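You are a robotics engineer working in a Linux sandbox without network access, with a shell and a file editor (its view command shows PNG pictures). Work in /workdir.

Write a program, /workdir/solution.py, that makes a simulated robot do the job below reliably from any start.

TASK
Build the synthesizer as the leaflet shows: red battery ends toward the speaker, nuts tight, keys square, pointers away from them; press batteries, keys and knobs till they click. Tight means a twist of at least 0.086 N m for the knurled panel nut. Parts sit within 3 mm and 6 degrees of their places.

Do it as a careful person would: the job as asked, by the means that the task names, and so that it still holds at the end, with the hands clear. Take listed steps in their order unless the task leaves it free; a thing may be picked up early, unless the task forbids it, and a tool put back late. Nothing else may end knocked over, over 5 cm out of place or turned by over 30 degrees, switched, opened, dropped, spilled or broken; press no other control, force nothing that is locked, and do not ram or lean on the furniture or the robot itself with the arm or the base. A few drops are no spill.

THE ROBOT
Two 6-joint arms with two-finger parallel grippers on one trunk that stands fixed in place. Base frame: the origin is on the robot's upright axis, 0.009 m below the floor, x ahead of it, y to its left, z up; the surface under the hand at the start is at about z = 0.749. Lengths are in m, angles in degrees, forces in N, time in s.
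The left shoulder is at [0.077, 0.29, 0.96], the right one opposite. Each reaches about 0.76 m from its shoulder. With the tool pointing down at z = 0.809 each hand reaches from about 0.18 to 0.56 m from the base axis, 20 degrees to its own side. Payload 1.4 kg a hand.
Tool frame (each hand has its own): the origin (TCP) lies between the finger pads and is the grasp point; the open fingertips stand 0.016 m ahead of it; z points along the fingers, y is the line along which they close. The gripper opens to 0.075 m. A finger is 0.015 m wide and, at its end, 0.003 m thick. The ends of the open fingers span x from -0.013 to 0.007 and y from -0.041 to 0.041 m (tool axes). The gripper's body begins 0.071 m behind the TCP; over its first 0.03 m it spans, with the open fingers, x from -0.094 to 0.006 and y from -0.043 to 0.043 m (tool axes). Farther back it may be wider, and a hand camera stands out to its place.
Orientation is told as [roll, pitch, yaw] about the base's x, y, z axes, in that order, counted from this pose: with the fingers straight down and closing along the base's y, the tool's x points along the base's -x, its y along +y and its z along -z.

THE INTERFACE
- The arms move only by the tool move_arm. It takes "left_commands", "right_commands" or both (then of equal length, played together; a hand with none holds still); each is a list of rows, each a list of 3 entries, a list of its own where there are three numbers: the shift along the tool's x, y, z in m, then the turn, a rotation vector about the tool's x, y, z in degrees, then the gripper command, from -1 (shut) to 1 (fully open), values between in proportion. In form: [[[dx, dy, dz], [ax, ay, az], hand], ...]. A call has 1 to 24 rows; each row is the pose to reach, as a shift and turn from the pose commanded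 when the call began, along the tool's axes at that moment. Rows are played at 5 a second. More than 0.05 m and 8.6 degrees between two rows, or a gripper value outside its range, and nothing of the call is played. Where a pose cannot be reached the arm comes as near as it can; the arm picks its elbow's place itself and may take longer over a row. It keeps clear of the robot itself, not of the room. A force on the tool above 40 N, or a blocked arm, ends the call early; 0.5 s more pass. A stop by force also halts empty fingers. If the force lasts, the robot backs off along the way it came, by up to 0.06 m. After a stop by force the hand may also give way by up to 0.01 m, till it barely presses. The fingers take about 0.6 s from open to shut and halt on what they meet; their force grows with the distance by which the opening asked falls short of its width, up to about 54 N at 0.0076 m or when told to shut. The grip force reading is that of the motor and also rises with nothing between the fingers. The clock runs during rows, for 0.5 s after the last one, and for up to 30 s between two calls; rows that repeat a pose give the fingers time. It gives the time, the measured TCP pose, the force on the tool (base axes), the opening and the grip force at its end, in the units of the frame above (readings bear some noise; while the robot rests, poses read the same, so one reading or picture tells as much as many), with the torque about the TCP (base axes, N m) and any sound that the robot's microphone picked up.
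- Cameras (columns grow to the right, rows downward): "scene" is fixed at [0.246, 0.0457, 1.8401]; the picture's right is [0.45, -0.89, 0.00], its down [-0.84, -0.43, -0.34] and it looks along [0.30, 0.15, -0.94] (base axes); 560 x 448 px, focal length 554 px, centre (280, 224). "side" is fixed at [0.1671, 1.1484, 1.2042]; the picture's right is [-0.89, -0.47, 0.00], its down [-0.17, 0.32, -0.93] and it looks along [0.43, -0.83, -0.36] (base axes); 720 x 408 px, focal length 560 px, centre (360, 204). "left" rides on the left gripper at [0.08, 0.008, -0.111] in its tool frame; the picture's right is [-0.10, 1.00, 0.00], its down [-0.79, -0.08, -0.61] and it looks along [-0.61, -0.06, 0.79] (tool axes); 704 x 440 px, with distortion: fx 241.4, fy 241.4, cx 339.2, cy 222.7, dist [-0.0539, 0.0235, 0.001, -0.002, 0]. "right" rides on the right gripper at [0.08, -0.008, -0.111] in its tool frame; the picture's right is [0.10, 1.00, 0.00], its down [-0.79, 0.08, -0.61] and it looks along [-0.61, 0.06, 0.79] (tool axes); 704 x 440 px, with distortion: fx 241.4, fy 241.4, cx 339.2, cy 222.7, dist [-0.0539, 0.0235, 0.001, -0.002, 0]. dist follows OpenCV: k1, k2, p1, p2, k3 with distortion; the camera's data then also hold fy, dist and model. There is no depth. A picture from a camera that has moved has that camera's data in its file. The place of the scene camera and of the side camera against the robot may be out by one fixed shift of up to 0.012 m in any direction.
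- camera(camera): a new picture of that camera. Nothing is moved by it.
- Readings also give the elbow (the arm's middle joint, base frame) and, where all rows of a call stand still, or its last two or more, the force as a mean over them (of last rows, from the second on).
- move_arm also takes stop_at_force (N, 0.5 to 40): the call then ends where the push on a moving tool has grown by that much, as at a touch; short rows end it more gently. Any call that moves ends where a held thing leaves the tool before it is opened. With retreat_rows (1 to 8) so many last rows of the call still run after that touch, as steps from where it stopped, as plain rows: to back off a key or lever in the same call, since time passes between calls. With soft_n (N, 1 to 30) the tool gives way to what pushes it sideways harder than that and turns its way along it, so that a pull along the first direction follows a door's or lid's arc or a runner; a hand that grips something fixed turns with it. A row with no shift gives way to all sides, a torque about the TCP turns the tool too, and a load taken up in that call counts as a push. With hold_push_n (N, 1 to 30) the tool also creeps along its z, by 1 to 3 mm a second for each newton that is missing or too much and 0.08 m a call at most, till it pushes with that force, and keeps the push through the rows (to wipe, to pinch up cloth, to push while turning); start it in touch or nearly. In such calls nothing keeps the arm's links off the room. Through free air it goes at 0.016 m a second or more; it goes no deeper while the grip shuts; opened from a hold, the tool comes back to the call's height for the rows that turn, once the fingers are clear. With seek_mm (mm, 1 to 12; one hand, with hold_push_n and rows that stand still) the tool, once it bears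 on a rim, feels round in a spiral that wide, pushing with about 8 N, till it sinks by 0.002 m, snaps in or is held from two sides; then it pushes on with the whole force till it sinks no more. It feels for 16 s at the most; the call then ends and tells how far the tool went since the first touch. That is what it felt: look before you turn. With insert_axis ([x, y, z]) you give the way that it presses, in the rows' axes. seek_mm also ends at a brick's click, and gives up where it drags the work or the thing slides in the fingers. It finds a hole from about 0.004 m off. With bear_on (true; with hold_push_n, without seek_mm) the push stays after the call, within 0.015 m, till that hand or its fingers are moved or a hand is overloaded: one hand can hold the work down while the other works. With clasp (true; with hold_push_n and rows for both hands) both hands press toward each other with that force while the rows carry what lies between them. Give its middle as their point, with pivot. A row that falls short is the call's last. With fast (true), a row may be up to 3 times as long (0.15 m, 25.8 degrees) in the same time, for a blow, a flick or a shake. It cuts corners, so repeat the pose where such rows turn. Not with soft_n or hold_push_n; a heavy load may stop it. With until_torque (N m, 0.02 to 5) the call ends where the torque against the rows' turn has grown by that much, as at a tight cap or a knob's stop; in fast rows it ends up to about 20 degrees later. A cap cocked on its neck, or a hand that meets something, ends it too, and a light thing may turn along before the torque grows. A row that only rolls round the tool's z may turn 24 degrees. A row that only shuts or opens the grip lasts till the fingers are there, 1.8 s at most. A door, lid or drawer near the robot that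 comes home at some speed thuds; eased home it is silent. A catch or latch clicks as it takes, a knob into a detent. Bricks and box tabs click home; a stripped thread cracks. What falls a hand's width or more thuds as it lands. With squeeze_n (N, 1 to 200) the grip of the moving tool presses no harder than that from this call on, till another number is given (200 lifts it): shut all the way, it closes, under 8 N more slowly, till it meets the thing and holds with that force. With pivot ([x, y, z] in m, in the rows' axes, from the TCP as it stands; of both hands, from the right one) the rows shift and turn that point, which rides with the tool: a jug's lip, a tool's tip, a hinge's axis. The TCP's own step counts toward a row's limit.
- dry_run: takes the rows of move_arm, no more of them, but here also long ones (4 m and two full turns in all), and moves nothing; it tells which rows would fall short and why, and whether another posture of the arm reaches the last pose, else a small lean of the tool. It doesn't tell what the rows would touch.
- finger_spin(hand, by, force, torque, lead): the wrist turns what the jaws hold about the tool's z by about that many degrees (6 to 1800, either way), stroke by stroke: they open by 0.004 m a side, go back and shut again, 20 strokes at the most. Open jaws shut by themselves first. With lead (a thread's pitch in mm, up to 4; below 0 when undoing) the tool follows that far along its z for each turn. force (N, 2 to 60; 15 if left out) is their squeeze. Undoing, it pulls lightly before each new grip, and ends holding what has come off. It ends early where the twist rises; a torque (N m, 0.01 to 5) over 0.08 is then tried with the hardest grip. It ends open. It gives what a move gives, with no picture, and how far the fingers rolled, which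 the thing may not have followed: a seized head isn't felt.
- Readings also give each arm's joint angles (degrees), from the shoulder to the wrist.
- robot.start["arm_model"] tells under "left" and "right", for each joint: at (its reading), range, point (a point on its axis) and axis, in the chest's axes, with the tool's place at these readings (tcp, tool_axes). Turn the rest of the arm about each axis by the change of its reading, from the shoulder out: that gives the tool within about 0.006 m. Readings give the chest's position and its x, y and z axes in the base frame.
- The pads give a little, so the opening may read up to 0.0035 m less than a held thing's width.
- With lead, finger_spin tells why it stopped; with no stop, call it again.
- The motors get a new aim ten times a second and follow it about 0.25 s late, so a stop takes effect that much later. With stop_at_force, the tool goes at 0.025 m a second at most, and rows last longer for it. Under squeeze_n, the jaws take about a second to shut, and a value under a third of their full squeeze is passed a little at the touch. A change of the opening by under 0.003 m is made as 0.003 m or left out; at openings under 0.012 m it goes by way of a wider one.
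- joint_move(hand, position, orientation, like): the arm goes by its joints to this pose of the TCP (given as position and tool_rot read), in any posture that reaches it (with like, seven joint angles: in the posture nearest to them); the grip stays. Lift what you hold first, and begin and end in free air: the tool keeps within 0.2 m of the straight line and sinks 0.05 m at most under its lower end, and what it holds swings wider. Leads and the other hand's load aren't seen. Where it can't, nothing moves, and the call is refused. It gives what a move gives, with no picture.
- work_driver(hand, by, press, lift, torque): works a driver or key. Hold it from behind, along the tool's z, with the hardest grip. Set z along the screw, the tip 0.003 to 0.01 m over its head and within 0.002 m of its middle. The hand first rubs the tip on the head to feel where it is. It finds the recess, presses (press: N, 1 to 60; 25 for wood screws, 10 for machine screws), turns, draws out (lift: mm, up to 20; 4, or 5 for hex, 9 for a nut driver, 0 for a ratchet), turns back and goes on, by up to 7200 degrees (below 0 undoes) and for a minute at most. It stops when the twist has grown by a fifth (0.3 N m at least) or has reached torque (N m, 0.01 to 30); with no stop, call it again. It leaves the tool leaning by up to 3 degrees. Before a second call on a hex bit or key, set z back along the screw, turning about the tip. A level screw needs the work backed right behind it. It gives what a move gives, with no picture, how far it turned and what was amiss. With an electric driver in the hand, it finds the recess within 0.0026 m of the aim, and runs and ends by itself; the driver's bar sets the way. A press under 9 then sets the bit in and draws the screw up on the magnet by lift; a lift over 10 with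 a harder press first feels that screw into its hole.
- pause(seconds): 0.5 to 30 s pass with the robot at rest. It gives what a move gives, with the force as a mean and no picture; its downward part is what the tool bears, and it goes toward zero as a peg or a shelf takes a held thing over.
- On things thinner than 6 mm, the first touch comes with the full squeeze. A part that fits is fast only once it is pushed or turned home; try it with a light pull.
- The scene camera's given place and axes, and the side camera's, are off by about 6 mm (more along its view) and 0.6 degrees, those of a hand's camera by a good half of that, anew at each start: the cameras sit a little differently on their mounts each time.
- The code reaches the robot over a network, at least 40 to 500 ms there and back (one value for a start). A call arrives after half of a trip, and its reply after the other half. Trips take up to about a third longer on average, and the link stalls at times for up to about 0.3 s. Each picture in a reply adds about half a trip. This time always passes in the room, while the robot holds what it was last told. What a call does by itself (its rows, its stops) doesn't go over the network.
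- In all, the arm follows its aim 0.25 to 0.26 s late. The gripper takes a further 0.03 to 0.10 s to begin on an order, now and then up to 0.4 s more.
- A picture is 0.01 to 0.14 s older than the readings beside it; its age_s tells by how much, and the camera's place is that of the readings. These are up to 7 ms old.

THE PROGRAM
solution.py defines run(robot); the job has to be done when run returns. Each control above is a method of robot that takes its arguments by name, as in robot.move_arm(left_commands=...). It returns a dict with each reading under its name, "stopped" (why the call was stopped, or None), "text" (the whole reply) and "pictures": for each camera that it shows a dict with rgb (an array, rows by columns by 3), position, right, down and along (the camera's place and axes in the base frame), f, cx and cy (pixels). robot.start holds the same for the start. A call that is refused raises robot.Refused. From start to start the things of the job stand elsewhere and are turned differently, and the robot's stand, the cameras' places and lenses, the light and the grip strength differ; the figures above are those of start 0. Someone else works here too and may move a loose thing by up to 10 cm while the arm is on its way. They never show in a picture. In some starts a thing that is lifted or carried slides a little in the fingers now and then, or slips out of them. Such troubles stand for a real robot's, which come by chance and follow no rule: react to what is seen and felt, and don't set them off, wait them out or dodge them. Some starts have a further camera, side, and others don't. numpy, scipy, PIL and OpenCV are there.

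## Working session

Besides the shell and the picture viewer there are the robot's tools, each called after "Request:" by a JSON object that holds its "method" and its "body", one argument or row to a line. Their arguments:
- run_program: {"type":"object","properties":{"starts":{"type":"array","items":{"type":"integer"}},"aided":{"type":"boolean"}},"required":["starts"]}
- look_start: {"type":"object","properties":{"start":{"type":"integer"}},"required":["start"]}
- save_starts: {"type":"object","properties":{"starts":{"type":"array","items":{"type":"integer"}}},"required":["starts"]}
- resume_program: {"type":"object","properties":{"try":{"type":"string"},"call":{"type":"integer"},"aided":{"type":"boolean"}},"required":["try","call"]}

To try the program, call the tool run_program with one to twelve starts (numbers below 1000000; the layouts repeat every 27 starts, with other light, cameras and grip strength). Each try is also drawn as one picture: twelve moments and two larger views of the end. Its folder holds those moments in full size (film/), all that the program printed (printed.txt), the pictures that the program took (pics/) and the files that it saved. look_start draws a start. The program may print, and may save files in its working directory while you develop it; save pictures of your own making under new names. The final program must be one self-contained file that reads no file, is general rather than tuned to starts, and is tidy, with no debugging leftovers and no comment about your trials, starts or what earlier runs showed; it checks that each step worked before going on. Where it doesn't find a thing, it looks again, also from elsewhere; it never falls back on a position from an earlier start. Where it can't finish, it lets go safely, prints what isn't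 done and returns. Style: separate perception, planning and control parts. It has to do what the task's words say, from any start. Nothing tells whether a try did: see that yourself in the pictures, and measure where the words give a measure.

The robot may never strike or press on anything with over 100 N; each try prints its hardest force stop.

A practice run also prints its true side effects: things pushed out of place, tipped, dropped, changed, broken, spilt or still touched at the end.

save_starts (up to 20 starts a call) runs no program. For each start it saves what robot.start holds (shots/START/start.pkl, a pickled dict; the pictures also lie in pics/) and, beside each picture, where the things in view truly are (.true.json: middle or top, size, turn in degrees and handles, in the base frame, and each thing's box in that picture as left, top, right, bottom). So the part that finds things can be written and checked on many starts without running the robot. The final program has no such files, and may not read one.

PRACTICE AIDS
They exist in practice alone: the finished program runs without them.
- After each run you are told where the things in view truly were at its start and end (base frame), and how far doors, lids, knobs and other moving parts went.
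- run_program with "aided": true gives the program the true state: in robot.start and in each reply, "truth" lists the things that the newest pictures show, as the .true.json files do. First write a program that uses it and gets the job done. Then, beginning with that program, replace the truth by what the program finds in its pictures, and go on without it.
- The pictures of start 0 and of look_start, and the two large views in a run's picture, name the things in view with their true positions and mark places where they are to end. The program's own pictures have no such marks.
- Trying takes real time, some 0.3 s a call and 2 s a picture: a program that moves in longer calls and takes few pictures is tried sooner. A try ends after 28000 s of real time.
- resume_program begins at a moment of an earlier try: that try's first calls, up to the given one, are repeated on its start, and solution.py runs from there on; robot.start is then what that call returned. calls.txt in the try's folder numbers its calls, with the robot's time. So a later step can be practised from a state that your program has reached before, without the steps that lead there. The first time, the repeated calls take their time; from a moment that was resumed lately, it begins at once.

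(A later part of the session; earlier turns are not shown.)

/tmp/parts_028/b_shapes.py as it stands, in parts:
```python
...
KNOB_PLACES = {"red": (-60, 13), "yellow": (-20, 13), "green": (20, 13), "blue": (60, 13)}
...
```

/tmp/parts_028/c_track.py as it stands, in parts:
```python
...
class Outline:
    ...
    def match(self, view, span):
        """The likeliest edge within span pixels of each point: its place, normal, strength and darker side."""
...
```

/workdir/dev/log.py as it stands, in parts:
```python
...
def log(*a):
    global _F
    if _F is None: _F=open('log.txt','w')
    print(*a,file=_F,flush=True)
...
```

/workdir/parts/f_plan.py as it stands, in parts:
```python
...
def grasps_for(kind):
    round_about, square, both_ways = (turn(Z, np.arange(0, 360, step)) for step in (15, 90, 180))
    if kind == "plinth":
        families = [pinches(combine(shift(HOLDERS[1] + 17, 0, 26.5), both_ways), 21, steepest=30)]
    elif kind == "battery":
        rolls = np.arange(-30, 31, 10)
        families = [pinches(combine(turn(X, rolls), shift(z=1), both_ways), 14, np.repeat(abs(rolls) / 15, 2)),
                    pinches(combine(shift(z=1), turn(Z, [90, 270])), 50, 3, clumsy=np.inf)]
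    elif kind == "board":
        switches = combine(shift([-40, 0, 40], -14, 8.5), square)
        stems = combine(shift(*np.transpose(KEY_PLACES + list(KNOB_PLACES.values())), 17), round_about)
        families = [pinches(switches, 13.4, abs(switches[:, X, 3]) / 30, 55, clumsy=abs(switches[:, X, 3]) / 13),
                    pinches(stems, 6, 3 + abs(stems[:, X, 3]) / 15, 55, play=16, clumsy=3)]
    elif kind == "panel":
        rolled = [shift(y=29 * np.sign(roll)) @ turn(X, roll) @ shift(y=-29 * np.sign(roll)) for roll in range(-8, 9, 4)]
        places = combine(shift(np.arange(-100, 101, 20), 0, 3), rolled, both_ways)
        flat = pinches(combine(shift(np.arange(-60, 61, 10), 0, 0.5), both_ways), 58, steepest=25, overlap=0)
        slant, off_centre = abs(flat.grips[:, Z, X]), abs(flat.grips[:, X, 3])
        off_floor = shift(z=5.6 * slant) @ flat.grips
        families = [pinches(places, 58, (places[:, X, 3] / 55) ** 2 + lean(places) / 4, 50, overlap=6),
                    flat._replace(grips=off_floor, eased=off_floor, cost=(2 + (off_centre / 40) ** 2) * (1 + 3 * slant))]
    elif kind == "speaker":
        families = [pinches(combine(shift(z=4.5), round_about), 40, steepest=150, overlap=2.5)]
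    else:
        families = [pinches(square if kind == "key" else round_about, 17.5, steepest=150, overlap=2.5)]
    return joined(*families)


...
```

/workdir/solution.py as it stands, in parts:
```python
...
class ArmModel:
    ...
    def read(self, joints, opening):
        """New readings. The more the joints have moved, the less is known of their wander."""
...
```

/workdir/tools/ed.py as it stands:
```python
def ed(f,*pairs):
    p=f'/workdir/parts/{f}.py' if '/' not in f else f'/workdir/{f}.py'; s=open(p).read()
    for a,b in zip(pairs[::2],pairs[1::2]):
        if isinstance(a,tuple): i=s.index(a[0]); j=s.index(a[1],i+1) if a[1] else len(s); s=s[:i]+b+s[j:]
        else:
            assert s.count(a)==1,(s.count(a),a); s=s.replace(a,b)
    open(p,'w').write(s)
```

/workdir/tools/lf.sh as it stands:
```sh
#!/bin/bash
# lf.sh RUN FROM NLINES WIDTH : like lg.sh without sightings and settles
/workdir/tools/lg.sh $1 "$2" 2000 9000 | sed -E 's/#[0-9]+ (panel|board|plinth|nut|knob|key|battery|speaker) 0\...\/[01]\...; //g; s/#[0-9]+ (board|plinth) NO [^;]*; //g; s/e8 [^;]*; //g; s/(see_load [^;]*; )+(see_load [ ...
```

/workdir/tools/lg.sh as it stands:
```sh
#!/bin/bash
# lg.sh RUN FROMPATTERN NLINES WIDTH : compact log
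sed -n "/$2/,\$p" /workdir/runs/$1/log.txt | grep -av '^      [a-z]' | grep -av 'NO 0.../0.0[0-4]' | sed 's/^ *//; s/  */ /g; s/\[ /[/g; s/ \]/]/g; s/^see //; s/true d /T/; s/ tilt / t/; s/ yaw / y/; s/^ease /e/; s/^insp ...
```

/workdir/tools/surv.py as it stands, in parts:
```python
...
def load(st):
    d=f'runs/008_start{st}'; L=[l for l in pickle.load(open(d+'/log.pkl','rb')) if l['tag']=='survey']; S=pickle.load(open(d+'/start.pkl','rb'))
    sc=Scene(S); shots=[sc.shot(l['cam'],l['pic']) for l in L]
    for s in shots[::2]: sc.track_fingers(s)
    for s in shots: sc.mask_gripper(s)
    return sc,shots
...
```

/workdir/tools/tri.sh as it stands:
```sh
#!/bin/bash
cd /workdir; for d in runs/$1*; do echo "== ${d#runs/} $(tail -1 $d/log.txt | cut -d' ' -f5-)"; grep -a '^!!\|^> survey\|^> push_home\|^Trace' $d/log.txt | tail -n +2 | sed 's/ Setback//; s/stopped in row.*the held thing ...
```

Request:
{"method": "run_program", "body": {
  "starts": [150,151,152,153,154,155,156,157,168,169],
  "aided": true
}}

```text
start 150: the simulator could not run this start; take another

start 151: the simulator could not run this start; take another

start 152: the simulator could not run this start; take another

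start 153: the simulator could not run this start; take another

start 154: the simulator could not run this start; take another

start 155: the simulator could not run this start; take another

start 156: the program ran to its end; ended at 461 s after 244 calls; force stops 0; side effects: none; picture: runs/032_start156/film.png
truly, at the start (base frame, m): synthesizer plinth middle [0.464, 0.23, 0.763], turned -166.0 degrees; speaker middle [0.495, 0.557, 0.748], turned -50.0 degrees; circuit board middle [0.662, 0.589, 0.758], turned -79.0 degrees; front panel middle [0.588, -0.142, 0.75], turned -103.0 degrees; battery middle [0.475, 0.433, 0.745], turned 151.0 degrees; battery middle [0.488, 0.476, 0.745], turned 156.0 degrees; knurled panel nut middle [0.456, 0.011, 0.745], turned 121.0 degrees; knurled panel nut middle [0.443, -0.178, 0.745], turned -99.0 degrees; key cap middle [0.546, -0.004, 0.745], turned -42.0 degrees; key cap middle [0.521, -0.076, 0.745], turned -103.0 degrees; key cap middle [0.509, -0.136, 0.745], turned -3.0 degrees; key cap middle [0.523, -0.174, 0.745], turned -10.0 degrees; key cap middle [0.493, -0.232, 0.745], turned -64.0 degrees; red knob middle [0.338, -0.095, 0.739], turned -117.0 degrees; yellow knob middle [0.35, -0.172, 0.746], turned -48.0 degrees; green knob middle [0.381, -0.136, 0.746], turned 78.0 degrees
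truly, at the end (base frame, m): synthesizer plinth middle [0.322, 0.099, 0.763], turned -104.0 degrees; speaker middle [0.305, 0.033, 0.758], turned 66.0 degrees; circuit board middle [0.698, 0.644, 0.749], turned -48.0 degrees; front panel middle [0.588, -0.142, 0.75], turned -103.0 degrees; battery middle [0.324, 0.106, 0.76], turned -104.0 degrees; battery middle [0.34, 0.167, 0.76], turned -104.0 degrees; knurled panel nut middle [0.456, 0.011, 0.745], turned 121.0 degrees; knurled panel nut middle [0.443, -0.178, 0.745], turned -99.0 degrees; key cap middle [0.546, -0.004, 0.745], turned -42.0 degrees; key cap middle [0.521, -0.076, 0.745], turned -103.0 degrees; key cap middle [0.509, -0.136, 0.745], turned -3.0 degrees; key cap middle [0.523, -0.174, 0.745], turned -10.0 degrees; key cap middle [0.493, -0.232, 0.745], turned -64.0 degrees; red knob middle [0.338, -0.095, 0.739], turned -117.0 degrees; yellow knob middle [0.35, -0.172, 0.746], turned -48.0 degrees; green knob middle [0.381, -0.136, 0.746], turned 78.0 degrees
Stopped: the circuit board can't be brought home. Not done: circuit board, front panel, nut, nut, red knob, yellow knob, green knob, blue knob, key, key, key, key, key

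start 157: the simulator could not run this start; take another

start 168: the simulator could not run this start; take another

start 169: the simulator could not run this start; take another
```

```bash
cd /workdir; df -h . /tmp | cat; free -m; ls runs | tail -15; du -sh runs; tools/tri.sh 032; for d in runs/032*; do echo $d; tail -2 $d/log.txt | cut -c1-200; done
```

```text
Filesystem      Size  Used Avail Use% Mounted on
/dev/vda        252G   13G   69G  16% /
/dev/vda        252G   13G   69G  16% /
               total        used        free      shared  buff/cache   available
Mem:            3984         377        3119          13         726        3607
Swap:              0           0           0
031_start143
031_start144
031_start145
031_start147
031_start148
032_start150
032_start151
032_start152
032_start153
032_start154
032_start155
032_start156
032_start157
032_start168
032_start169
9.9G	runs
== 032_start150 [ 0.5 -1.   0.6]
lay DROP #200;pick the front panel isn't where it was #216;fit the front panel doesn't go onto its seat #280;lay something lies under the front panel #284;lay something lies under the front panel #288;fit the front panel doesn't go onto its seat #355;
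== 032_start151  see #522 plinth 0.88/0.05

== 032_start152 [1.6 0.4 0.4]
push_home battery #100;
== 032_start153  see #527 plinth 0.75/0.19

== 032_start154 move_arm 1179.0 the torque grew by the amount asked; the commanded pose is n []

== 032_start155 15.2 

== 032_start156 calls 244 time 460.6
pick the circuit board isn't well between the fingers #167;pick the circuit board isn't well between the fingers #185;plan the circuit board is out of reach #199;plan the circuit board is out of reach #207;plan the circuit board is out of reach #215;plan the circuit board is out of reach #223;plan the circuit board is out of reach #231;plan the circuit board is out of reach #239;install Lost the circuit board can't be brought home #241;
== 032_start157 15.4 
pick the fingers don't get around the nut #317;
== 032_start168 15.5 
pick the circuit board isn't well between the fingers #167;pick the fingers don't get around the front panel #249;pick the fingers don't get around the front panel #265;fit DROP #344;
== 032_start169  see #466 plinth 0.42/0.11

runs/032_start150
   rub [ 1.2 -0.   0.7]
   rub [ 0.5 -1.   0.6]
runs/032_start151
     see #522 board NO 0.83/0.05
     see #522 plinth 0.88/0.05
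runs/032_start152
   ease 2 [ 1.3  0.4 13.1] o-1.4
   rub [1.6 0.4 0.4]
runs/032_start153
     see #527 board 0.51/0.11
     see #527 plinth 0.75/0.19
runs/032_start154
   grip 15.5 
  # 488 move_arm 1179.0 the torque grew by the amount asked; the commanded pose is n []
runs/032_start155
     see #496 plinth 0.61/0.10
   grip 15.2 
runs/032_start156
LEFT 13
mem 262 cpu 76 calls 244 time 460.6
runs/032_start157
     see #497 plinth 0.52/0.11
   grip 15.4 
runs/032_start168
     see #479 plinth NO 0.90/0.03
   grip 15.5 
runs/032_start169
     see #466 board 0.58/0.22
     see #466 plinth 0.42/0.11
```

```bash
cd /workdir && rm -rf runs/0*/pics; ls runs | cut -c1-3 | uniq -c | tr '\n' ' '; sed -n '/install circuit board/,/#199/p' runs/032_start156/log.txt | cut -c1-220 | sed 's/  */ /g'
```

```text
     10 026      10 027      10 028      12 029       4 030      10 031      10 032 > install circuit board #153 t355
> inspect circuit board #153 t355
 inspect circuit board in table [677.3 588. 15.8] [-79.7 -6.2 -3.2][true d [15.3 -1. 4.4] yaw -0.7 tilt 7]
 sits False [-559.2 206.5 -26.5 -1.8 -6.8 25. ] [true d [15.3 -1. 4.4] yaw -0.7 tilt 7]
> pick circuit board Move(9.3 left w6 t50 x2 relay to [460. 300. 734.] 180) #159 t363
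 see #161 board 0.63/0.89
 ease 8 [2.3 0.4 7.4] 
 ease 8 [ 1. -0.9 6.5] 
 ease 8 [-0.8 -0.6 -2.3] 
 see #165 board 0.56/0.88
 grip 13.0 
!! pick Setback the circuit board isn't well between the fingers #167
> recover #167 t382
> inspect circuit board #169 t384
 inspect circuit board in table [678.4 590.6 14.5] [-64.3 -5.7 -5.3][true d [16.4 -3.4 2.6] yaw -0.3 tilt 7]
 sits False [-562.1 206.8 -27.8 -3. -7.3 40.2] [true d [16.4 -3.4 2.6] yaw -0.3 tilt 7]
> pick circuit board Move(13.4 left w6 t50 x2 relay to [460. 300. 733.] 180) #175 t389
 see #177 board 0.57/0.88
 see #179 board 0.55/0.88
 ease 8 [ 2.1 -1.4 -0.2] 
 grip 0.0 
!! pick Setback the circuit board isn't well between the fingers #185
> recover #185 t405
> inspect circuit board #187 t407
 long_thing True circuit board in table [713.5 642.6 6.7] [-48.3 -2.1 -3.7]
 inspect circuit board in table [714.7 641.4 6.5] [-48.5 -2.2 -3.7][true d [16.7 -2.6 2.2] yaw -0.5 tilt 3]
 sits False [-620.6 229. -35.8 -2.3 -3.9 56.2] [true d [16.7 -2.6 2.2] yaw -0.5 tilt 3]
!! plan Setback the circuit board is out of reach #199
```

View /workdir/runs/032_start156/film.png

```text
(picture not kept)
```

```bash
cd /workdir && cat > /tmp/t.py <<'E'
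import pickle,sys
exec(open('solution.py').read())
f=open('runs/032_start156/replies.pkl','rb'); st=pickle.load(f); n=0
while n<190:
    name,kw,r=pickle.load(f); n+=1
    if 160<=n<=170 or 176<=n:
        b=[(t['centre'],t['yaw'],t['tilt']) for t in r.get('truth') or [] if 'board' in t['name']]
        if name=='move_arm':
            rows=kw['left_commands']
            print(n,len(rows),np.round(np.array(rows[-1][0])*1000,1),r['left_position'],r['left_tool_rot'],r['left_joint angles'],r['left_wrist_force'],r['left_opening'],b)
        else: print(n,name,b)
E
python /tmp/t.py; cat tools/st.py | head -30; python tools/st.py 032_start156 161 165 177 179
```

```text
160 4 [-33.8   4.7  56.3] [0.6542, 0.5812, 0.808] [-9.3, -42.7, 33.8] [-26.8, 73.6, 0.0, 35.2, 27.9, 85.4, 5.1] [3.4, 1.1, -0.5] 0.0221 [([0.662, 0.589, 0.757], -79.0, 7)]
161 camera [([0.662, 0.589, 0.757], -79.0, 7)]
162 16 [13.7  4.8  7.1] [0.6436, 0.5802, 0.7895] [-9.8, -42.6, 34.7] [-27.2, 70.3, 0.0, 46.1, 20.3, 85.3, 5.5] [-3.9, -0.6, 0.4] 0.0221 [([0.662, 0.589, 0.757], -79.0, 7)]
163 14 [4.6 1.  2. ] [0.6422, 0.579, 0.7886] [-9.1, -42.4, 34.3] [-27.0, 70.0, 0.0, 46.8, 20.2, 85.8, 5.4] [2.0, 1.9, -0.8] 0.0221 [([0.662, 0.589, 0.757], -79.0, 7)]
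164 14 [1.2 0.6 1.1] [0.6403, 0.5793, 0.7799] [-9.0, -41.5, 34.3] [-27.2, 71.3, 0.0, 45.6, 20.9, 85.8, 5.4] [-5.2, -2.1, 0.9] 0.0221 [([0.662, 0.589, 0.757], -79.0, 7)]
165 camera [([0.662, 0.589, 0.757], -79.0, 7)]
166 15 [ 6.3 -0.9 13.2] [0.6449, 0.5791, 0.7664] [-9.6, -42.6, 34.4] [-27.0, 72.9, 0.0, 46.2, 17.7, 85.5, 5.4] [-0.8, 0.0, -1.7] 0.0221 [([0.662, 0.589, 0.758], -79.0, 7)]
167 2 [ 0.  0. -0.] [0.6436, 0.5783, 0.7661] [-9.5, -42.1, 34.4] [-27.0, 72.9, 0.0, 45.9, 18.3, 85.5, 5.5] [-1.5, 0.0, 0.6] 0.013 [([0.661, 0.594, 0.757], -64.0, 6)]
168 2 [ 0.  0. -0.] [0.6445, 0.5783, 0.7666] [-9.5, -42.3, 34.4] [-27.0, 72.9, 0.0, 46.0, 18.1, 85.5, 5.5] [0.1, -1.6, 0.4] 0.0208 [([0.662, 0.594, 0.757], -64.0, 7)]
169 2 [-13.6  -2.4 -14.5] [0.6419, 0.5771, 0.773] [-9.4, -41.6, 34.3] [-27.0, 72.0, 0.0, 45.9, 19.8, 85.5, 5.5] [0.0, 0.3, -0.3] 0.0208 [([0.662, 0.594, 0.757], -64.0, 7)]
170 4 [ 21.2  -6.3 -71. ] [0.59, 0.547, 0.818] [-2.1, -36.5, 29.1] [-25.2, 54.9, 0.0, 66.1, 22.4, 90.2, 3.1] [-0.2, -0.5, -0.3] 0.0749 [([0.662, 0.594, 0.757], -64.0, 7)]
176 6 [-47.6 -12.   69.5] [0.6636, 0.5811, 0.8083] [-8.6, -44.3, 48.8] [-23.9, 76.2, 0.0, 30.5, 29.1, 99.0, 17.8] [-2.3, -1.1, 0.9] 0.0216 [([0.662, 0.594, 0.757], -64.0, 7)]
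177 camera [([0.662, 0.594, 0.757], -64.0, 7)]
178 16 [18.6 11.6 -1.1] [0.6433, 0.5802, 0.7832] [-6.6, -41.2, 47.9] [-24.6, 73.3, 0.0, 40.4, 25.4, 98.8, 17.5] [-2.4, -0.6, 0.0] 0.0216 [([0.662, 0.594, 0.757], -64.0, 7)]
179 camera [([0.662, 0.594, 0.757], -64.0, 7)]
180 16 [10.4 -2.2 13.8] [0.6474, 0.5777, 0.7678] [-7.1, -42.0, 47.9] [-24.2, 74.8, 0.0, 41.4, 22.2, 98.9, 17.6] [-1.7, -0.5, 0.4] 0.0216 [([0.662, 0.594, 0.757], -64.0, 7)]
181 1 [ 1.9  2.6 -0.9] [0.6435, 0.5774, 0.7639] [-6.6, -41.3, 47.7] [-24.3, 74.7, 0.0, 42.0, 22.3, 98.8, 17.5] [2.9, 0.8, -0.3] 0.0216 [([0.662, 0.594, 0.757], -64.0, 7)]
182 1 [-2.2  0.  -0.7] [0.6433, 0.5776, 0.7653] [-6.5, -41.1, 47.6] [-24.3, 74.7, 0.0, 41.6, 23.0, 98.8, 17.5] [-1.8, -1.4, 0.4] 0.0216 [([0.662, 0.594, 0.757], -64.0, 7)]
183 1 [-1.8 -0.1 -0.3] [0.6481, 0.5799, 0.7763] [-7.1, -41.9, 48.0] [-24.4, 74.7, 0.0, 39.5, 24.1, 98.8, 17.5] [-2.1, -0.7, -0.2] 0.0216 [([0.662, 0.594, 0.757], -64.0, 7)]
184 1 [2.3 1.1 0.6] [0.6452, 0.5781, 0.7683] [-6.7, -41.4, 47.7] [-24.3, 74.7, 0.0, 41.1, 23.1, 98.8, 17.5] [-0.8, -0.3, 0.0] 0.0216 [([0.662, 0.594, 0.757], -64.0, 7)]
185 2 [ 0.  0. -0.] [0.6452, 0.5782, 0.7684] [-6.8, -41.4, 47.8] [-24.4, 74.7, 0.0, 41.0, 23.2, 98.7, 17.6] [-0.2, 0.3, -0.3] 0.0 [([0.698, 0.644, 0.749], -48.0, 3)]
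186 2 [ 0.  0. -0.] [0.6451, 0.5782, 0.7684] [-6.8, -41.4, 47.8] [-24.4, 74.7, 0.0, 41.0, 23.2, 98.7, 17.6] [-0.4, -1.2, -0.1] 0.0081 [([0.698, 0.644, 0.749], -48.0, 3)]
187 2 [-13.3  -1.8 -14.9] [0.6419, 0.5767, 0.7738] [-6.2, -40.3, 47.4] [-24.4, 74.4, 0.0, 40.0, 25.8, 98.7, 17.6] [2.3, 0.6, -1.1] 0.0081 [([0.698, 0.644, 0.749], -48.0, 3)]
188 6 [ 20.3  12.7 -67.7] [0.5913, 0.5509, 0.8197] [-1.6, -37.0, 29.0] [-25.3, 55.1, 0.0, 65.5, 22.4, 90.6, 2.9] [2.3, 0.6, -0.4] 0.0746 [([0.698, 0.644, 0.749], -48.0, 3)]
189 camera [([0.698, 0.644, 0.749], -48.0, 3)]
190 2 [-0.   0.2 -0. ] [0.5913, 0.5509, 0.8196] [-1.6, -37.0, 29.0] [-25.3, 55.1, 0.0, 65.5, 22.4, 90.6, 2.9] [3.0, 0.9, 0.3] 0.0746 [([0.698, 0.644, 0.749], -48.0, 3)]
exec(open('/workdir/tools/replay.py').read())
import shutil,types
def snap(sc):
    names={id(b):i for i,b in enumerate(sc.belief.members)}
    return [sc.belief.covariance.copy()]+[(names.get(id(b.parent)),b.local.copy()) if hasattr(b,'local') else (b.errors.copy(),b.reading,b.opening) for b in sc.belief.members]
def rebuild(run):
    """replays the run's own solution and stores the state before each picture"""
    os.makedirs('/tmp/rp',exist_ok=True); G={}; exec(open(f'/workdir/runs/{run}/solution.py').read(),G); R=Fake(run); f=open(f'/workdir/runs/{run}/states.pkl','wb'); o=G['Scene'].shot
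    def shot(s,side,d): pickle.dump((R.n,snap(s)),f); return o(s,side,d)
    G['Scene'].shot=shot; os.chdir('/tmp/rp')
    try: G['main'](R)
    except End: pass
    os.chdir('/workdir'); f.close()
class Run:
    def __init__(s,run):
        s.start,s.R=records(run); p=f'/workdir/runs/{run}/states.pkl'
        if not os.path.exists(p): rebuild(run)
        f=open(p,'rb'); s.S={}
        try:
            while 1: n,x=pickle.load(f); s.S[n]=x
        except Exception: pass
        s.sc=Scene(s.start)
    def shot(s,n):
        side=s.R[n-1][1]['camera']; sh=s.sc.shot(side,decode(s.R[n-1][2])['pictures'][side]); i=s.sc.belief.members.index(s.sc.arms[side])
        sh=sh._replace(opening=s.S[n][i+1][2]); s.sc.mask_gripper(sh); return sh
    def at(s,n):
        sc=s.sc; S=s.S[n]; M=sc.belief.members
        for b,x in zip(M,S[1:]):
            if len(x)==2: b.parent=None if x[0] is None else M[x[0]]; b.local=x[1].copy()
            else: b.read(x[1],x[2]); b.errors=x[0].copy(); b.correct(np.zeros(12))
```

View /tmp/a.png

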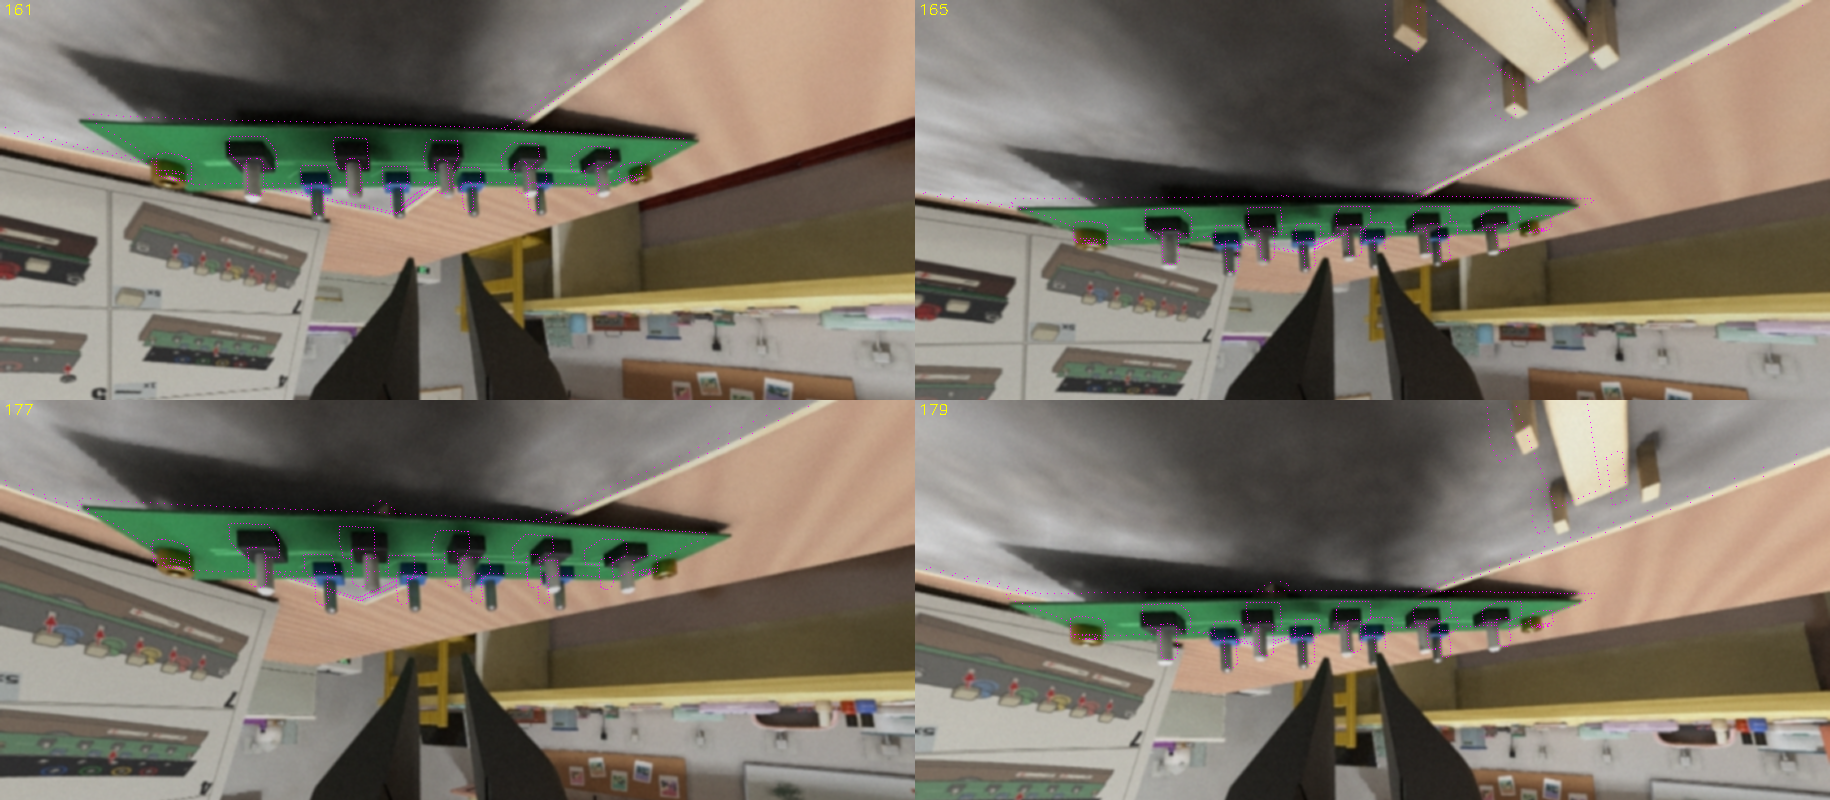

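```bash
cd /workdir && grep -n -A22 '^def board_shape' parts/b_shapes.py; grep -n -A26 '^def finger_shape' parts/b_shapes.py; grep -n 'FINGERTIP =' parts/*.py; cat > /tmp/t.py <<'E'
import re,glob
for p in sorted(glob.glob('runs/0*/log.txt')):
    L=open(p,errors='ignore').read().split('\n')
    for i,l in enumerate(L):
        m=re.match(r'> pick circuit board Move\((\S+) (\w+) w(\d+) t(\d+) x(\S+) (\w+)',l)
        if m and (int(m[4])>=35 or m[3]=='6'):
            out=[]
            for k in L[i+1:i+40]:
                if k.startswith('   grip'): out.append(k.strip())
                if k.startswith('!!'): out.append(k[3:70].replace('Setback','').replace('the circuit board','')); break
                if k.startswith(('> inspect','> install')): break
                if k.startswith('   see_load') and len(out)<2: out.append(' '.join(k.split()[1:]))
            s=int(p.split('start')[1].split('/')[0]); print(p[5:8],s,f'L{s%27}',*m.groups(),'|',*out)
E
python /tmp/t.py
```

```text
129:def board_shape():
130-    solids = [block(0, 0, 252, 58, 0, 1.8, "green", weight=0.6)]
131-    for x in STUDS:
132-        solids += [drum(x, 0, 5.9, 1.8, 9.3, creases=True), drum(x, 0, 2.8, 9.3, 9.35)]
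133-    for x, y in KEY_PLACES:
134-        solids += [block(x, y, 13.6, 13.6, 1.8, 9, "black"), lathe(x, y, [(3, 9), (3, 21.9), (1.5, 23.4)], "pale")]
135-    for x, y in KNOB_PLACES.values():
136-        solids += [block(x, y, 12.5, 12.5, 1.8, 8.8, "blue"), lathe(x, y, [(2.9, 8.8), (2.9, 22.7), (1.5, 24.1)])]
137-    return Shape(solids)
138-
139-
140-def panel_shape():
141-    solids = [block(0, 0, 251.9, 57.9, 0, 3, "slate", weight=0.6)]
142-    solids += [drum(x, 0, 2.75, 3, 3.05) for x in STUDS] + [drum(x, y, 4.2, 3, 3.05) for x, y in KEY_PLACES]
143-    for colour, (x, y) in KNOB_PLACES.items():
144-        solids += [drum(x, y, 12.7, 3, 3.03, colour), drum(x, y, 9.7, 3, 3.06, "slate"), drum(x, y, 4.2, 3, 3.1)]
145-    return Shape(solids)
146-
147-
148-def battery_shape():
149-    """It lies along x, the red end ahead."""
150-    standing = [drum(0, 0, 7.1, -25, 12.3, "teal"), lathe(0, 0, [(7.1, 12.3), (7.1, 22.8), (6, 23.8)], "red")]
151-    return Shape([Solid(carry(turn(Y, 90), solid.points), solid.colour) for solid in standing])
197:def finger_shape(opening):
198-    def section(index, sign):
199-        z, front, back, inner, outer = FINGER[index]
200-        return [(x, sign * (opening / 2 + y), z)
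201-                for x, y in ((front, inner), (back, inner), (front, outer), (back, 0.7 * outer))]
202-    solids = [Solid(section(k, sign) + section(k + 1, sign), "rubber", weight=k < 2)
203-              for sign in (-1, 1) for k in range(3)]
204-    return Shape(solids + [block(-44, 0, 100, 100, -95, -64, "rubber", weight=0),
205-                           drum(-44, 0, 35, -260, -95, "rubber", facets=8, weight=0)])
206-
207-
208-def hand_points(openings):
209-    """Points all over the gripper and its camera for each opening, and the room that each point should keep."""
210-    heights = np.array([FINGERTIP, 12, 9, 5, 0, -6, -13, -21, -30, -40, -50])
211-    front, back, inner, outer = (np.interp(-heights, -FINGER[:, 0], column) for column in FINGER.T[1:])
212-    edges = ((front, inner), (back, inner), (front, outer), (back, 0.7 * outer), ((front + back) / 2, 0.9 * outer))
213-    finger = np.vstack([np.c_[x, y, heights] for x, y in edges]) + np.multiply.outer(openings, [[0, 0.5, 0]])
214-    rest = np.array([*itertools.product((-110, -95, -80), np.linspace(-43, 43, 6), [-71]), (55, 0, -118),
215-                     *itertools.product((-62, -40, -17, 6), (-43, 43), [-71]),
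216-                     *itertools.product((74, 88, 102), (-20, -7, 7, 20), [-108])])
217-    points = np.concatenate([finger, finger * [1, -1, 1], np.broadcast_to(rest, finger.shape[:-2] + rest.shape)], -2)
218-    return points, 0.055 * (FINGERTIP - points[..., Z])
parts/b_shapes.py:193:FINGERTIP = 14.5
026 107 L26 15.0 left 6 50 82 relay | grip 5.0 True [ 3.7 0. 1.8 -0.4 -1.7 -0.5]
026 44 L17 7.2 left 6 45 2 relay | grip 4.8 True [ 0.3 0. 1.3 0. -0.4 0. ]
026 53 L26 14.9 left 6 50 82 relay | grip 4.7 True [ 3.7 -0. 3. -0.5 -1.6 -0.6]
026 71 L17 7.2 left 6 45 2 relay | grip 4.8 True [ 0.9 0.1 0.4 0.1 -0.3 -0.1]
026 75 L21 9.2 left 6 50 2 relay | grip 4.9 True [ 0.3 0.1 0.6 -0.1 -3.4 -0.3]
026 76 L22 8.2 left 6 45 4 relay | grip 4.6 True [ 0.2 0. 0.6 -0.1 0.1 0.1]
026 80 L26 14.9 left 6 50 82 relay | grip 4.8 True [ 4.7 -0.2 0.6 -0.7 -3. -0.9]
026 82 L1 6.8 left 6 45 4 relay | grip 4.8 True [ 4.9 -1.2 3.4 -6.4 -6.7 -7.2]
026 90 L9 6.8 left 6 40 3 relay | grip 0.0 pick   isn't well between the fingers #210
026 90 L9 8.5 left 6 45 6 relay | grip 5.0 True [ 1.5 0. 0.5 -0.3 0.1 0.2]
026 98 L17 7.3 left 6 45 2 relay | grip 4.8 True [ 1.2 0. 0.8 -0.1 -0. -0.2]
027 108 L0 10.5 left 6 50 -22 relay | grip 4.8 True [ 0.7 -0.6 1.5 -3.9 -1.1 -3.3]
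027 109 L1 6.8 left 6 45 4 relay | grip 4.7 True [ 1.9 -0. 1.6 -0.3 0.1 -0.1]
027 114 L6 6.5 left 6 40 3 relay | grip 5.0 True [ 2.5 -0.1 1.4 -1.1 0.3 -1.4]
027 117 L9 7.0 left 6 40 2 relay | grip 4.8 True [-0.5 0.1 0.5 0.1 -0.2 0. ]
028 125 L17 7.3 left 6 45 2 relay | grip 4.7 True [ 1.5 0. -0.4 0. -0.4 -0.2]
028 126 L18 6.6 left 6 45 -2 relay | grip 4.7 True [ 2.1 -0.1 0.3 -1. 0.7 -1. ]
028 127 L19 6.6 left 6 40 2 relay | grip 4.8 True [ 0.6 0.2 0.1 0.3 -0.4 -0.1]
031 141 L6 6.6 left 6 40 3 relay | grip 4.7 True [ 4.6 -0.7 0.1 -3.6 0.9 -3.3]
031 144 L9 7.1 left 6 40 2 relay | grip 4.9 True [ 1.8 0.1 1.6 -0. -0.3 0.1]
032 152 L17 7.2 left 6 45 2 relay | grip 4.9 True [ 2.2 -0.2 -0.2 -1.2 -3.5 -1.3]
032 153 L18 6.6 left 6 45 -2 relay | grip 4.8 True [ 1.6 0.2 0.1 0.1 -0.2 -0.2]
032 154 L19 6.6 left 6 40 2 relay | grip 4.7 True [ 2.2 -0. -0.3 -0.8 0.3 -0.8]
032 156 L21 9.3 left 6 50 2 relay | grip 13.0 pick   isn't well between the fingers #167
032 156 L21 13.4 left 6 50 2 relay | grip 0.0 pick   isn't well between the fingers #185
032 157 L22 8.3 left 6 45 4 relay | grip 4.7 True [ 2.6 0.1 2.5 0.1 0.1 -0. ]
032 168 L6 6.6 left 6 40 3 relay | grip 0.0 pick   isn't well between the fingers #167
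032 168 L6 8.9 left 6 50 7 relay | grip 5.2 True [ 3.2 -1.4 2.2 -6.9 -1.8 -5.8]
```

```bash
cd /workdir && sed -n 190,196p parts/b_shapes.py; cat > tools/mv.py <<'E'
# mv.py RUN n0 n1 name : replies with truth
import pickle,sys,numpy as np
np.set_printoptions(suppress=True)
f=open(f'/workdir/runs/{sys.argv[1]}/replies.pkl','rb'); st=pickle.load(f); n=0
while n<int(sys.argv[3]):
    name,kw,r=pickle.load(f); n+=1
    if n>=int(sys.argv[2]) and not isinstance(r,str):
        b=[(t['centre'],t['yaw'],t['tilt']) for t in r.get('truth') or [] if sys.argv[4] in t['name']]
        if name=='move_arm':
            s='left' if 'left_commands' in kw else 'right'; rows=kw[s+'_commands']
            print(n,len(rows),r[s+'_position'],r[s+'_wrist_force'],r[s+'_opening'],*b)
        else: print(n,name,*b)
E
grep -a -B3 -A14 'pick circuit board Move(6.6' runs/032_start168/log.txt | cut -c1-150| sed 's/  */ /g'; python tools/mv.py 032_start168 160 169 board;  grep -a -B3 -A14 'pick circuit board Move(6.8' runs/026_start90/log.txt | cut -c1-150| sed 's/  */ /g'; python tools/mv.py 026_start90 204 211 board
```

```text
# A finger from tip to root: z, front x, back x, inner y and outer y from the pad's plane.
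FINGER = np.array([[14, 5.6, -5, 0, 2.7], [-12, 5.3, -27.8, 0.5, 7.5],
                   [-51.4, 5.9, -65, 3.9, 23.1], [-66, 5.7, -65, 2.8, 23.6]])
FINGERTIP = 14.5


@functools.cache
> inspect circuit board #153 t381
 inspect circuit board in table [528. 686.2 16.3] [-83.1 -6.8 -0.3][true d [-15. 4.2 5.5] yaw 0.9 tilt 7]
 sits False [-413.8 215.5 -26. 0.1 -6.9 7. ] [true d [-15. 4.2 5.5] yaw 0.9 tilt 7]
> pick circuit board Move(6.6 left w6 t40 x3 relay to [460. 300. 740.] -60) #159 t394
 see #161 board 0.74/0.91
 ease 8 [-1.1 -1.6 -1.8] 
 see #164 board 0.70/0.88
 ease 8 [1.4 0.2 2.5] 
 grip 0.0 
!! pick Setback the circuit board isn't well between the fingers #167
> recover #167 t417
> inspect circuit board #169 t420
 long_thing True circuit board in table [562.3 717.7 10.6] [-75.9 0.1 -0.6]
 inspect circuit board in table [561.7 718.3 10.2] [-75.8 0.1 -0.5][true d [-15.3 5.3 7.4] yaw 0.2 tilt 0]
 sits False [-446. 248.9 -32.1 -0.5 -0. 14.4] [true d [-15.3 5.3 7.4] yaw 0.2 tilt 0]
> pick circuit board Move(8.9 left w6 t50 x7 relay to [508. 216. 740.] 180) #175 t431
 see #177 board 0.77/0.49
 see #181 board 0.74/0.57
160 11 [0.5215, 0.6945, 0.8335] [-0.2, 0.1, 1.5] 0.0218 ([0.543, 0.682, 0.763], -84.0, 7)
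161 camera ([0.543, 0.682, 0.763], -84.0, 7)
162 16 [0.5188, 0.6898, 0.8015] [-0.2, -0.9, -0.3] 0.0218 ([0.543, 0.682, 0.763], -84.0, 7)
163 14 [0.5196, 0.6911, 0.8034] [-1.1, -1.7, 0.2] 0.0218 ([0.543, 0.682, 0.763], -84.0, 7)
164 camera ([0.543, 0.682, 0.763], -84.0, 7)
165 15 [0.521, 0.6914, 0.7902] [-1.5, -2.3, -0.1] 0.0218 ([0.543, 0.682, 0.763], -84.0, 7)
166 14 [0.5196, 0.6912, 0.7875] [1.2, 0.5, -0.7] 0.0218 ([0.544, 0.682, 0.763], -83.0, 7)
167 2 [0.5201, 0.6919, 0.7887] [-1.3, -1.3, 0.3] 0.0 ([0.577, 0.713, 0.755], -76.0, 0)
168 2 [0.5199, 0.6922, 0.7888] [-0.6, -0.3, 0.7] 0.0081 ([0.577, 0.713, 0.755], -76.0, 0)
169 2 [0.5164, 0.6878, 0.7924] [1.4, 0.6, -2.0] 0.0081 ([0.577, 0.713, 0.755], -76.0, 0)
> inspect circuit board #196 t408
 inspect circuit board in table [672. 420.6 13.6] [-111.4 -2.5 0.5][true d [10. 1.6 1.2] yaw 0.6 tilt 3]
 sits False [-282.1 329.2 -28.7 0.1 -2.6 -21.7] [true d [10. 1.6 1.2] yaw 0.6 tilt 3]
> pick circuit board Move(6.8 left w6 t40 x3 relay to [496. 108. 737.] -120) #202 t419
 see #204 board 0.68/0.91
 ease 8 [ 1.4 -0.4 2.8] 
 ease 8 [-0.2 -0.3 2.9] 
 ease 8 [-0.8 0.1 -3.5] 
 see #208 board 0.67/0.87
 grip 0.0 
!! pick Setback the circuit board isn't well between the fingers #210
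> recover #210 t438
> inspect circuit board #212 t441
 inspect circuit board in table [686.2 424.5 13.3] [-112.2 -2.5 0.6][true d [10.2 1.5 2. ] yaw -0.2 tilt 3]
 sits False [-285.9 343.4 -29. 0.1 -2.6 -22.5] [true d [10.2 1.5 2. ] yaw -0.2 tilt 3]
> pick circuit board Move(8.5 left w6 t45 x6 relay to [544. 192. 737.] 180) #218 t450
 see #220 board 0.66/0.60
 ease 8 [-1.1 -0.9 -3.4] 
204 camera ([0.662, 0.419, 0.761], -112.0, 3)
205 16 [0.647, 0.4225, 0.7882] [-1.5, 0.1, 0.2] 0.0221 ([0.662, 0.419, 0.761], -112.0, 3)
206 14 [0.6453, 0.4226, 0.7883] [0.3, 0.1, 0.6] 0.0221 ([0.662, 0.419, 0.761], -112.0, 3)
207 14 [0.6447, 0.4231, 0.7819] [1.6, 1.0, -0.2] 0.0221 ([0.662, 0.419, 0.761], -112.0, 3)
208 camera ([0.662, 0.419, 0.761], -112.0, 3)
209 15 [0.6441, 0.4245, 0.7686] [-0.5, -0.2, -0.9] 0.0221 ([0.662, 0.419, 0.761], -112.0, 3)
210 2 [0.6444, 0.4243, 0.7688] [-0.8, 0.1, -0.5] 0.0 ([0.676, 0.423, 0.76], -112.0, 3)
211 2 [0.6444, 0.4242, 0.7688] [-0.3, -0.6, 0.4] 0.0081 ([0.676, 0.423, 0.76], -112.0, 3)
```

```bash
cd /workdir && python - <<'E'
exec(open('tools/ed.py').read())
ed('f_plan',"list(KNOB_PLACES.values())), 17), round_about)","list(KNOB_PLACES.values())), 19), round_about)",
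"/ 15, 55, play=16, clumsy=3)","/ 15, 55, 4, play=16, clumsy=3)")
E
tools/lf.sh 032_start150 'install front panel' 30 700; echo; tools/lf.sh 032_start168 'install front panel' 22 500
```

```text
> inspect front panel #183; in table [572.6 -116.3 18.9] [-91.6 0.1 -1.][T[3.6 5.7 4.7] y0.4 t0]; 
> pick front panel Move(4.3 right w58 t35 x25 relay) #190; grip 57.4 ; 
> lay front panel Move(4.3 right w58 t35 x25 relay) #199; # 200 the held thing left the tool; the commanded pose is now the []; 
!! lay Setback stopped in row 6 (right hand): the held thing left the tool; the commanded pose is now the measured one #200; 
> inspect front panel #203; in table [556.2 -34.1 16.5] [-89.3 3.7 0.1][T[4.2 45.9 5.3] y0.7 t3]; 
> pick front panel Move(5.4 left w58 t45 x-46 relay) #211; #216 panel NO 0.34/0.88; 
!! pick Setback the front panel isn't where it was #216; 
> inspect front panel #218; in table [557.2 -33. 16.5] [-89.6 3.3 0.1][T[5.2 47. 5.3] y0.4 t3]; 
> pick front panel Move(5.2 left w58 t25 x-64 final) #224; grip 57.4 ; 
> fit front panel Move(5.2 left w58 t25 x-64 final) #234; L True [1.4 0.1 -1.1 0.8 -0.2 0.3]; e2 [4.8 -6.1 16.6] o0; rub [0.3 -0. -2.1]; e2 [5.5 -5.5 16.4] o0; L True [1.3 0.1 -1.1 0.7 -0.1 0.3]; e2 [4.6 -6.3 16.5] o-1.4; rub [0.8 -0.8 -1.8]; e2 [4.9 -6.4 16.5] o-1.4; L True [1.3 0.1 -1.2 0.7 -0. 0.3]; e2 [6.4 -8. 16.] o1.4; rub [0.1 -0.5 -1.9]; e2 [5.9 -7.1 15.7] o1.4; L True [1.2 0.1 -1.1 0.6 0.2 0.3]; e2 [4.4 -5.9 16.1] o-3; rub [0.5 -1. -2.1]; e2 [3.5 -5.6 16.2] o-3; L True [1.2 0.1 -1.1 0.6 0.3 0.3]; e2 [5.9 -6.9 15.7] o3; rub [-0.1 -2. -1.9]; e2 [5. -7.1 15.6] o3; 
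!! fit Setback the front panel doesn't go onto its seat #280; 
> lay front panel Move(0.0 left w58 t25 x-64 relay) #281; L True [1.3 0.1 -1.3 0.4 0.3 0.2]; e5 [1.4 -1.4 8.1] ; 
!! lay Setback something lies under the front panel #284; 
> lay front panel Move(0.0 left w58 t25 x-64 relay) #285; L True [1.2 0.1 -1.3 0.4 0.3 0.1]; e5 [2. -2.2 8.3] ; 
!! lay Setback something lies under the front panel #288; 
> inspect front panel #290; in table [510. 189.3 1.8] [-89.5 0.2 -0.1][T[2. 47.3 5.5] y0.5 t0]; 
> pick front panel Move(2.7 left w58 t0 x0 final) #297; grip 57.4 ; 
> fit front panel Move(2.7 left w58 t0 x0 final) #307; L True [0. 0. 0.5 -0.2 2.4 0.1]; e2 [2.2 -0.5 16.5] o0; rub [0.5 -0.3 0.7]; rub [1. -0.7 0.9]; rub [1.2 -2.3 0.2]; L True [-0. -0. 0.2 -0.2 2.1 0.2]; e2 [2.4 1.7 16.4] o-1.4; rub [1.4 1. 0.6]; rub [1.7 -1.1 0.6]; rub [2.4 -2.3 0.8]; L True [-0. -0. -0.1 -0.3 2. 0.2]; e2 [2.1 1.5 16.2] o1.4; rub [1.8 0.4 0.6]; rub [1.5 -1.2 0.7]; rub [2.2 -1.7 0.4]; L True [0. -0. -0.4 -0.2 1.9 0.2]; e2 [2.1 0.4 16.4] o-3; rub [1. 0.2 0.6]; rub [1.9 -1.2 0.5]; rub [2.2 -2.7 0.7]; L True [-0.1 -0. -0.6 -0.2 1.9 0.2]; e2 [2.7 0. 16.3] o3; rub [1.4 0.5 0.7]; rub [1.7 -1.8 0.6]; rub [3. -1.2 0.5]; 
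!! fit Setback the front panel doesn't go onto its seat #355; 
> lay front panel Move(0.0 left w58 t0 x0 relay to [292. 480. 739.] 90) #356; L True [-0.1 -0. -0.8 -0.4 2.1 0.1]; e5 [-0.2 -1.2 0.2] ; 
> inspect front panel #362; in table [291.2 478.2 1.2] [89.8 0. 0.4][T[-0.8 -33.8 4.9] y0.8 t0]; 
> pick front panel Move(4.7 left w58 t0 x0 final) #368; grip 57.4 ; 
> fit front panel Move(4.7 left w58 t0 x0 final) #375; L True [0.7 0.1 0.6 0.2 0. 0.1]; e2 [2.1 1.3 16.3] o0; rub [0.7 0.3 0.7]; rub [1.7 -1.9 0.9]; rub [4. -2.5 0.6]; L True [0.6 0.1 0.4 0.3 0. 0.1]; e2 [2.3 0.3 16.5] o-1.4; rub [0.4 0.6 0.3]; rub [2. -0.6 0.4]; rub [3.3 -1.4 0.2]; L True [0.6 0.1 0. 0.3 0.1 0.1]; e2 [2.3 0.7 16.3] o1.4; rub [1.2 -0. 0.7]; rub [0.5 -1. 0.6]; 


> inspect front panel #216; in table [648. 30.6 19.] [-82.4 -0.1 0.5][T[-11. 3.6 5.7] y0.6 t0]; 
> drag front panel Move(6.8 left w0 t45 x-63 relay to [640. 34. 759.] -74) #223; e3 [4. -1.9 5.] ; 
> inspect front panel #233; in table [639.5 34.1 18.9] [-78.6 -0.2 0.5][T[-9.5 4.1 5.6] y0.4 t0]; 
> pick front panel Move(7.1 left w58 t25 x-64 final) #239; 
!! pick Setback the fingers don't get around the front panel #249; 
> inspect front panel #251; in table [638.8 33.1 18.8] [-78.4 -0.2 0.5][T[-10.2 4.1 5.3] y0.6 t0]; 
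> pick front panel Move(7.8 left w58 t45 x-46 relay) #257; 
!! pick Setback the fingers don't get around the front panel #265; 
> inspect front panel #267; in table [637. 32.7 18.7] [-77.7 -0.2 0.5][T[-10. 3.7 5.] y0.3 t0]; 
> drag front panel Move(5.5 left w0 t40 x-63 relay to [629. 36. 758.] -69) #273; e3 [2.5 -0.1 3.1] ; 
> inspect front panel #283; in table [628.2 35.7 18.6] [-74.2 -0.2 0.5][T[-9.8 4.7 4.9] y0.8 t0]; 
> pick front panel Move(9.6 left w58 t45 x-46 relay) #289; grip 57.3 ; 
> lay front panel Move(9.6 left w58 t45 x-46 relay) #299; L True [-3.2 -0. -1.6 0.1 -0. -0.2]; e5 [3. 0.5 0.8] ; 
> inspect front panel #304; in table [316.1 212.2 66.1] [-89.9 -0. 1.2][T[-11.9 3.2 4.2] y0.1 t1]; sits False [60.3 3.4 14.4 1.2 -0. 0.1] [T[-11.9 3.2 4.2] y0.1 t1]; 
> pick front panel Move(0.4 left w58 t5 x1 final) #310; grip 57.3 ; 
> fit front panel Move(0.4 left w58 t5 x1 final) #319; L True [-1.6 -0.1 -0.2 -0.3 -0. 0.1]; e2 [0.7 -0.1 3.1] o0; fit False ; sits True [-0.7 -0. 1.3 -2.1 0.5 0.2] [T[-12. 3.3 6.2] y1.0 t0]; True; sits True [-0.7 -0. 1.3 -2.1 0.5 0.2] [T[-12. 3.3 6.2] y1.0 t0]; 
> inspect nut #329; sight nut 0 0.61@397,62,t90 0.50@397,62,t90; in table [397.1 61.6 8.] [-165.3 89.9 8.3][T[-9.9 2.6 4.7] y98.7 t90]; 
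> pick nut Move(15.1 left w18 t40 x-8 final to [313. 390. 801.] -75) #335; grip 14.8 ; 
> fit nut Move(15.1 left w18 t40 x-8 final to [313. 390. 801.] -75) #343; # 344 the held thing left the tool; the commanded pose is now the []; 
!! fit Setback stopped in row 7 (left hand): the held thing left the tool; the commanded pose is now the measured one #344; 
> inspect nut #347; sight nut 0 0.37@326,243,t52 0.31@467,296,t90; sight nut 51 0.47@325,243,t52 0.44@324,281,t38; sight nut 0 0.44@469,298,t90 0.37@467,297,t90; sight nut 51 0.53@319,326,t0 0.43@318,290,t0; sight nut 0 0.54@469,298,t90 0.44@468,297,t90; in table [468.7 297.6 8.3] [136.3 89.9 9.8][T[-11.3 3.6 5.] y-78.7 t90]; 
```

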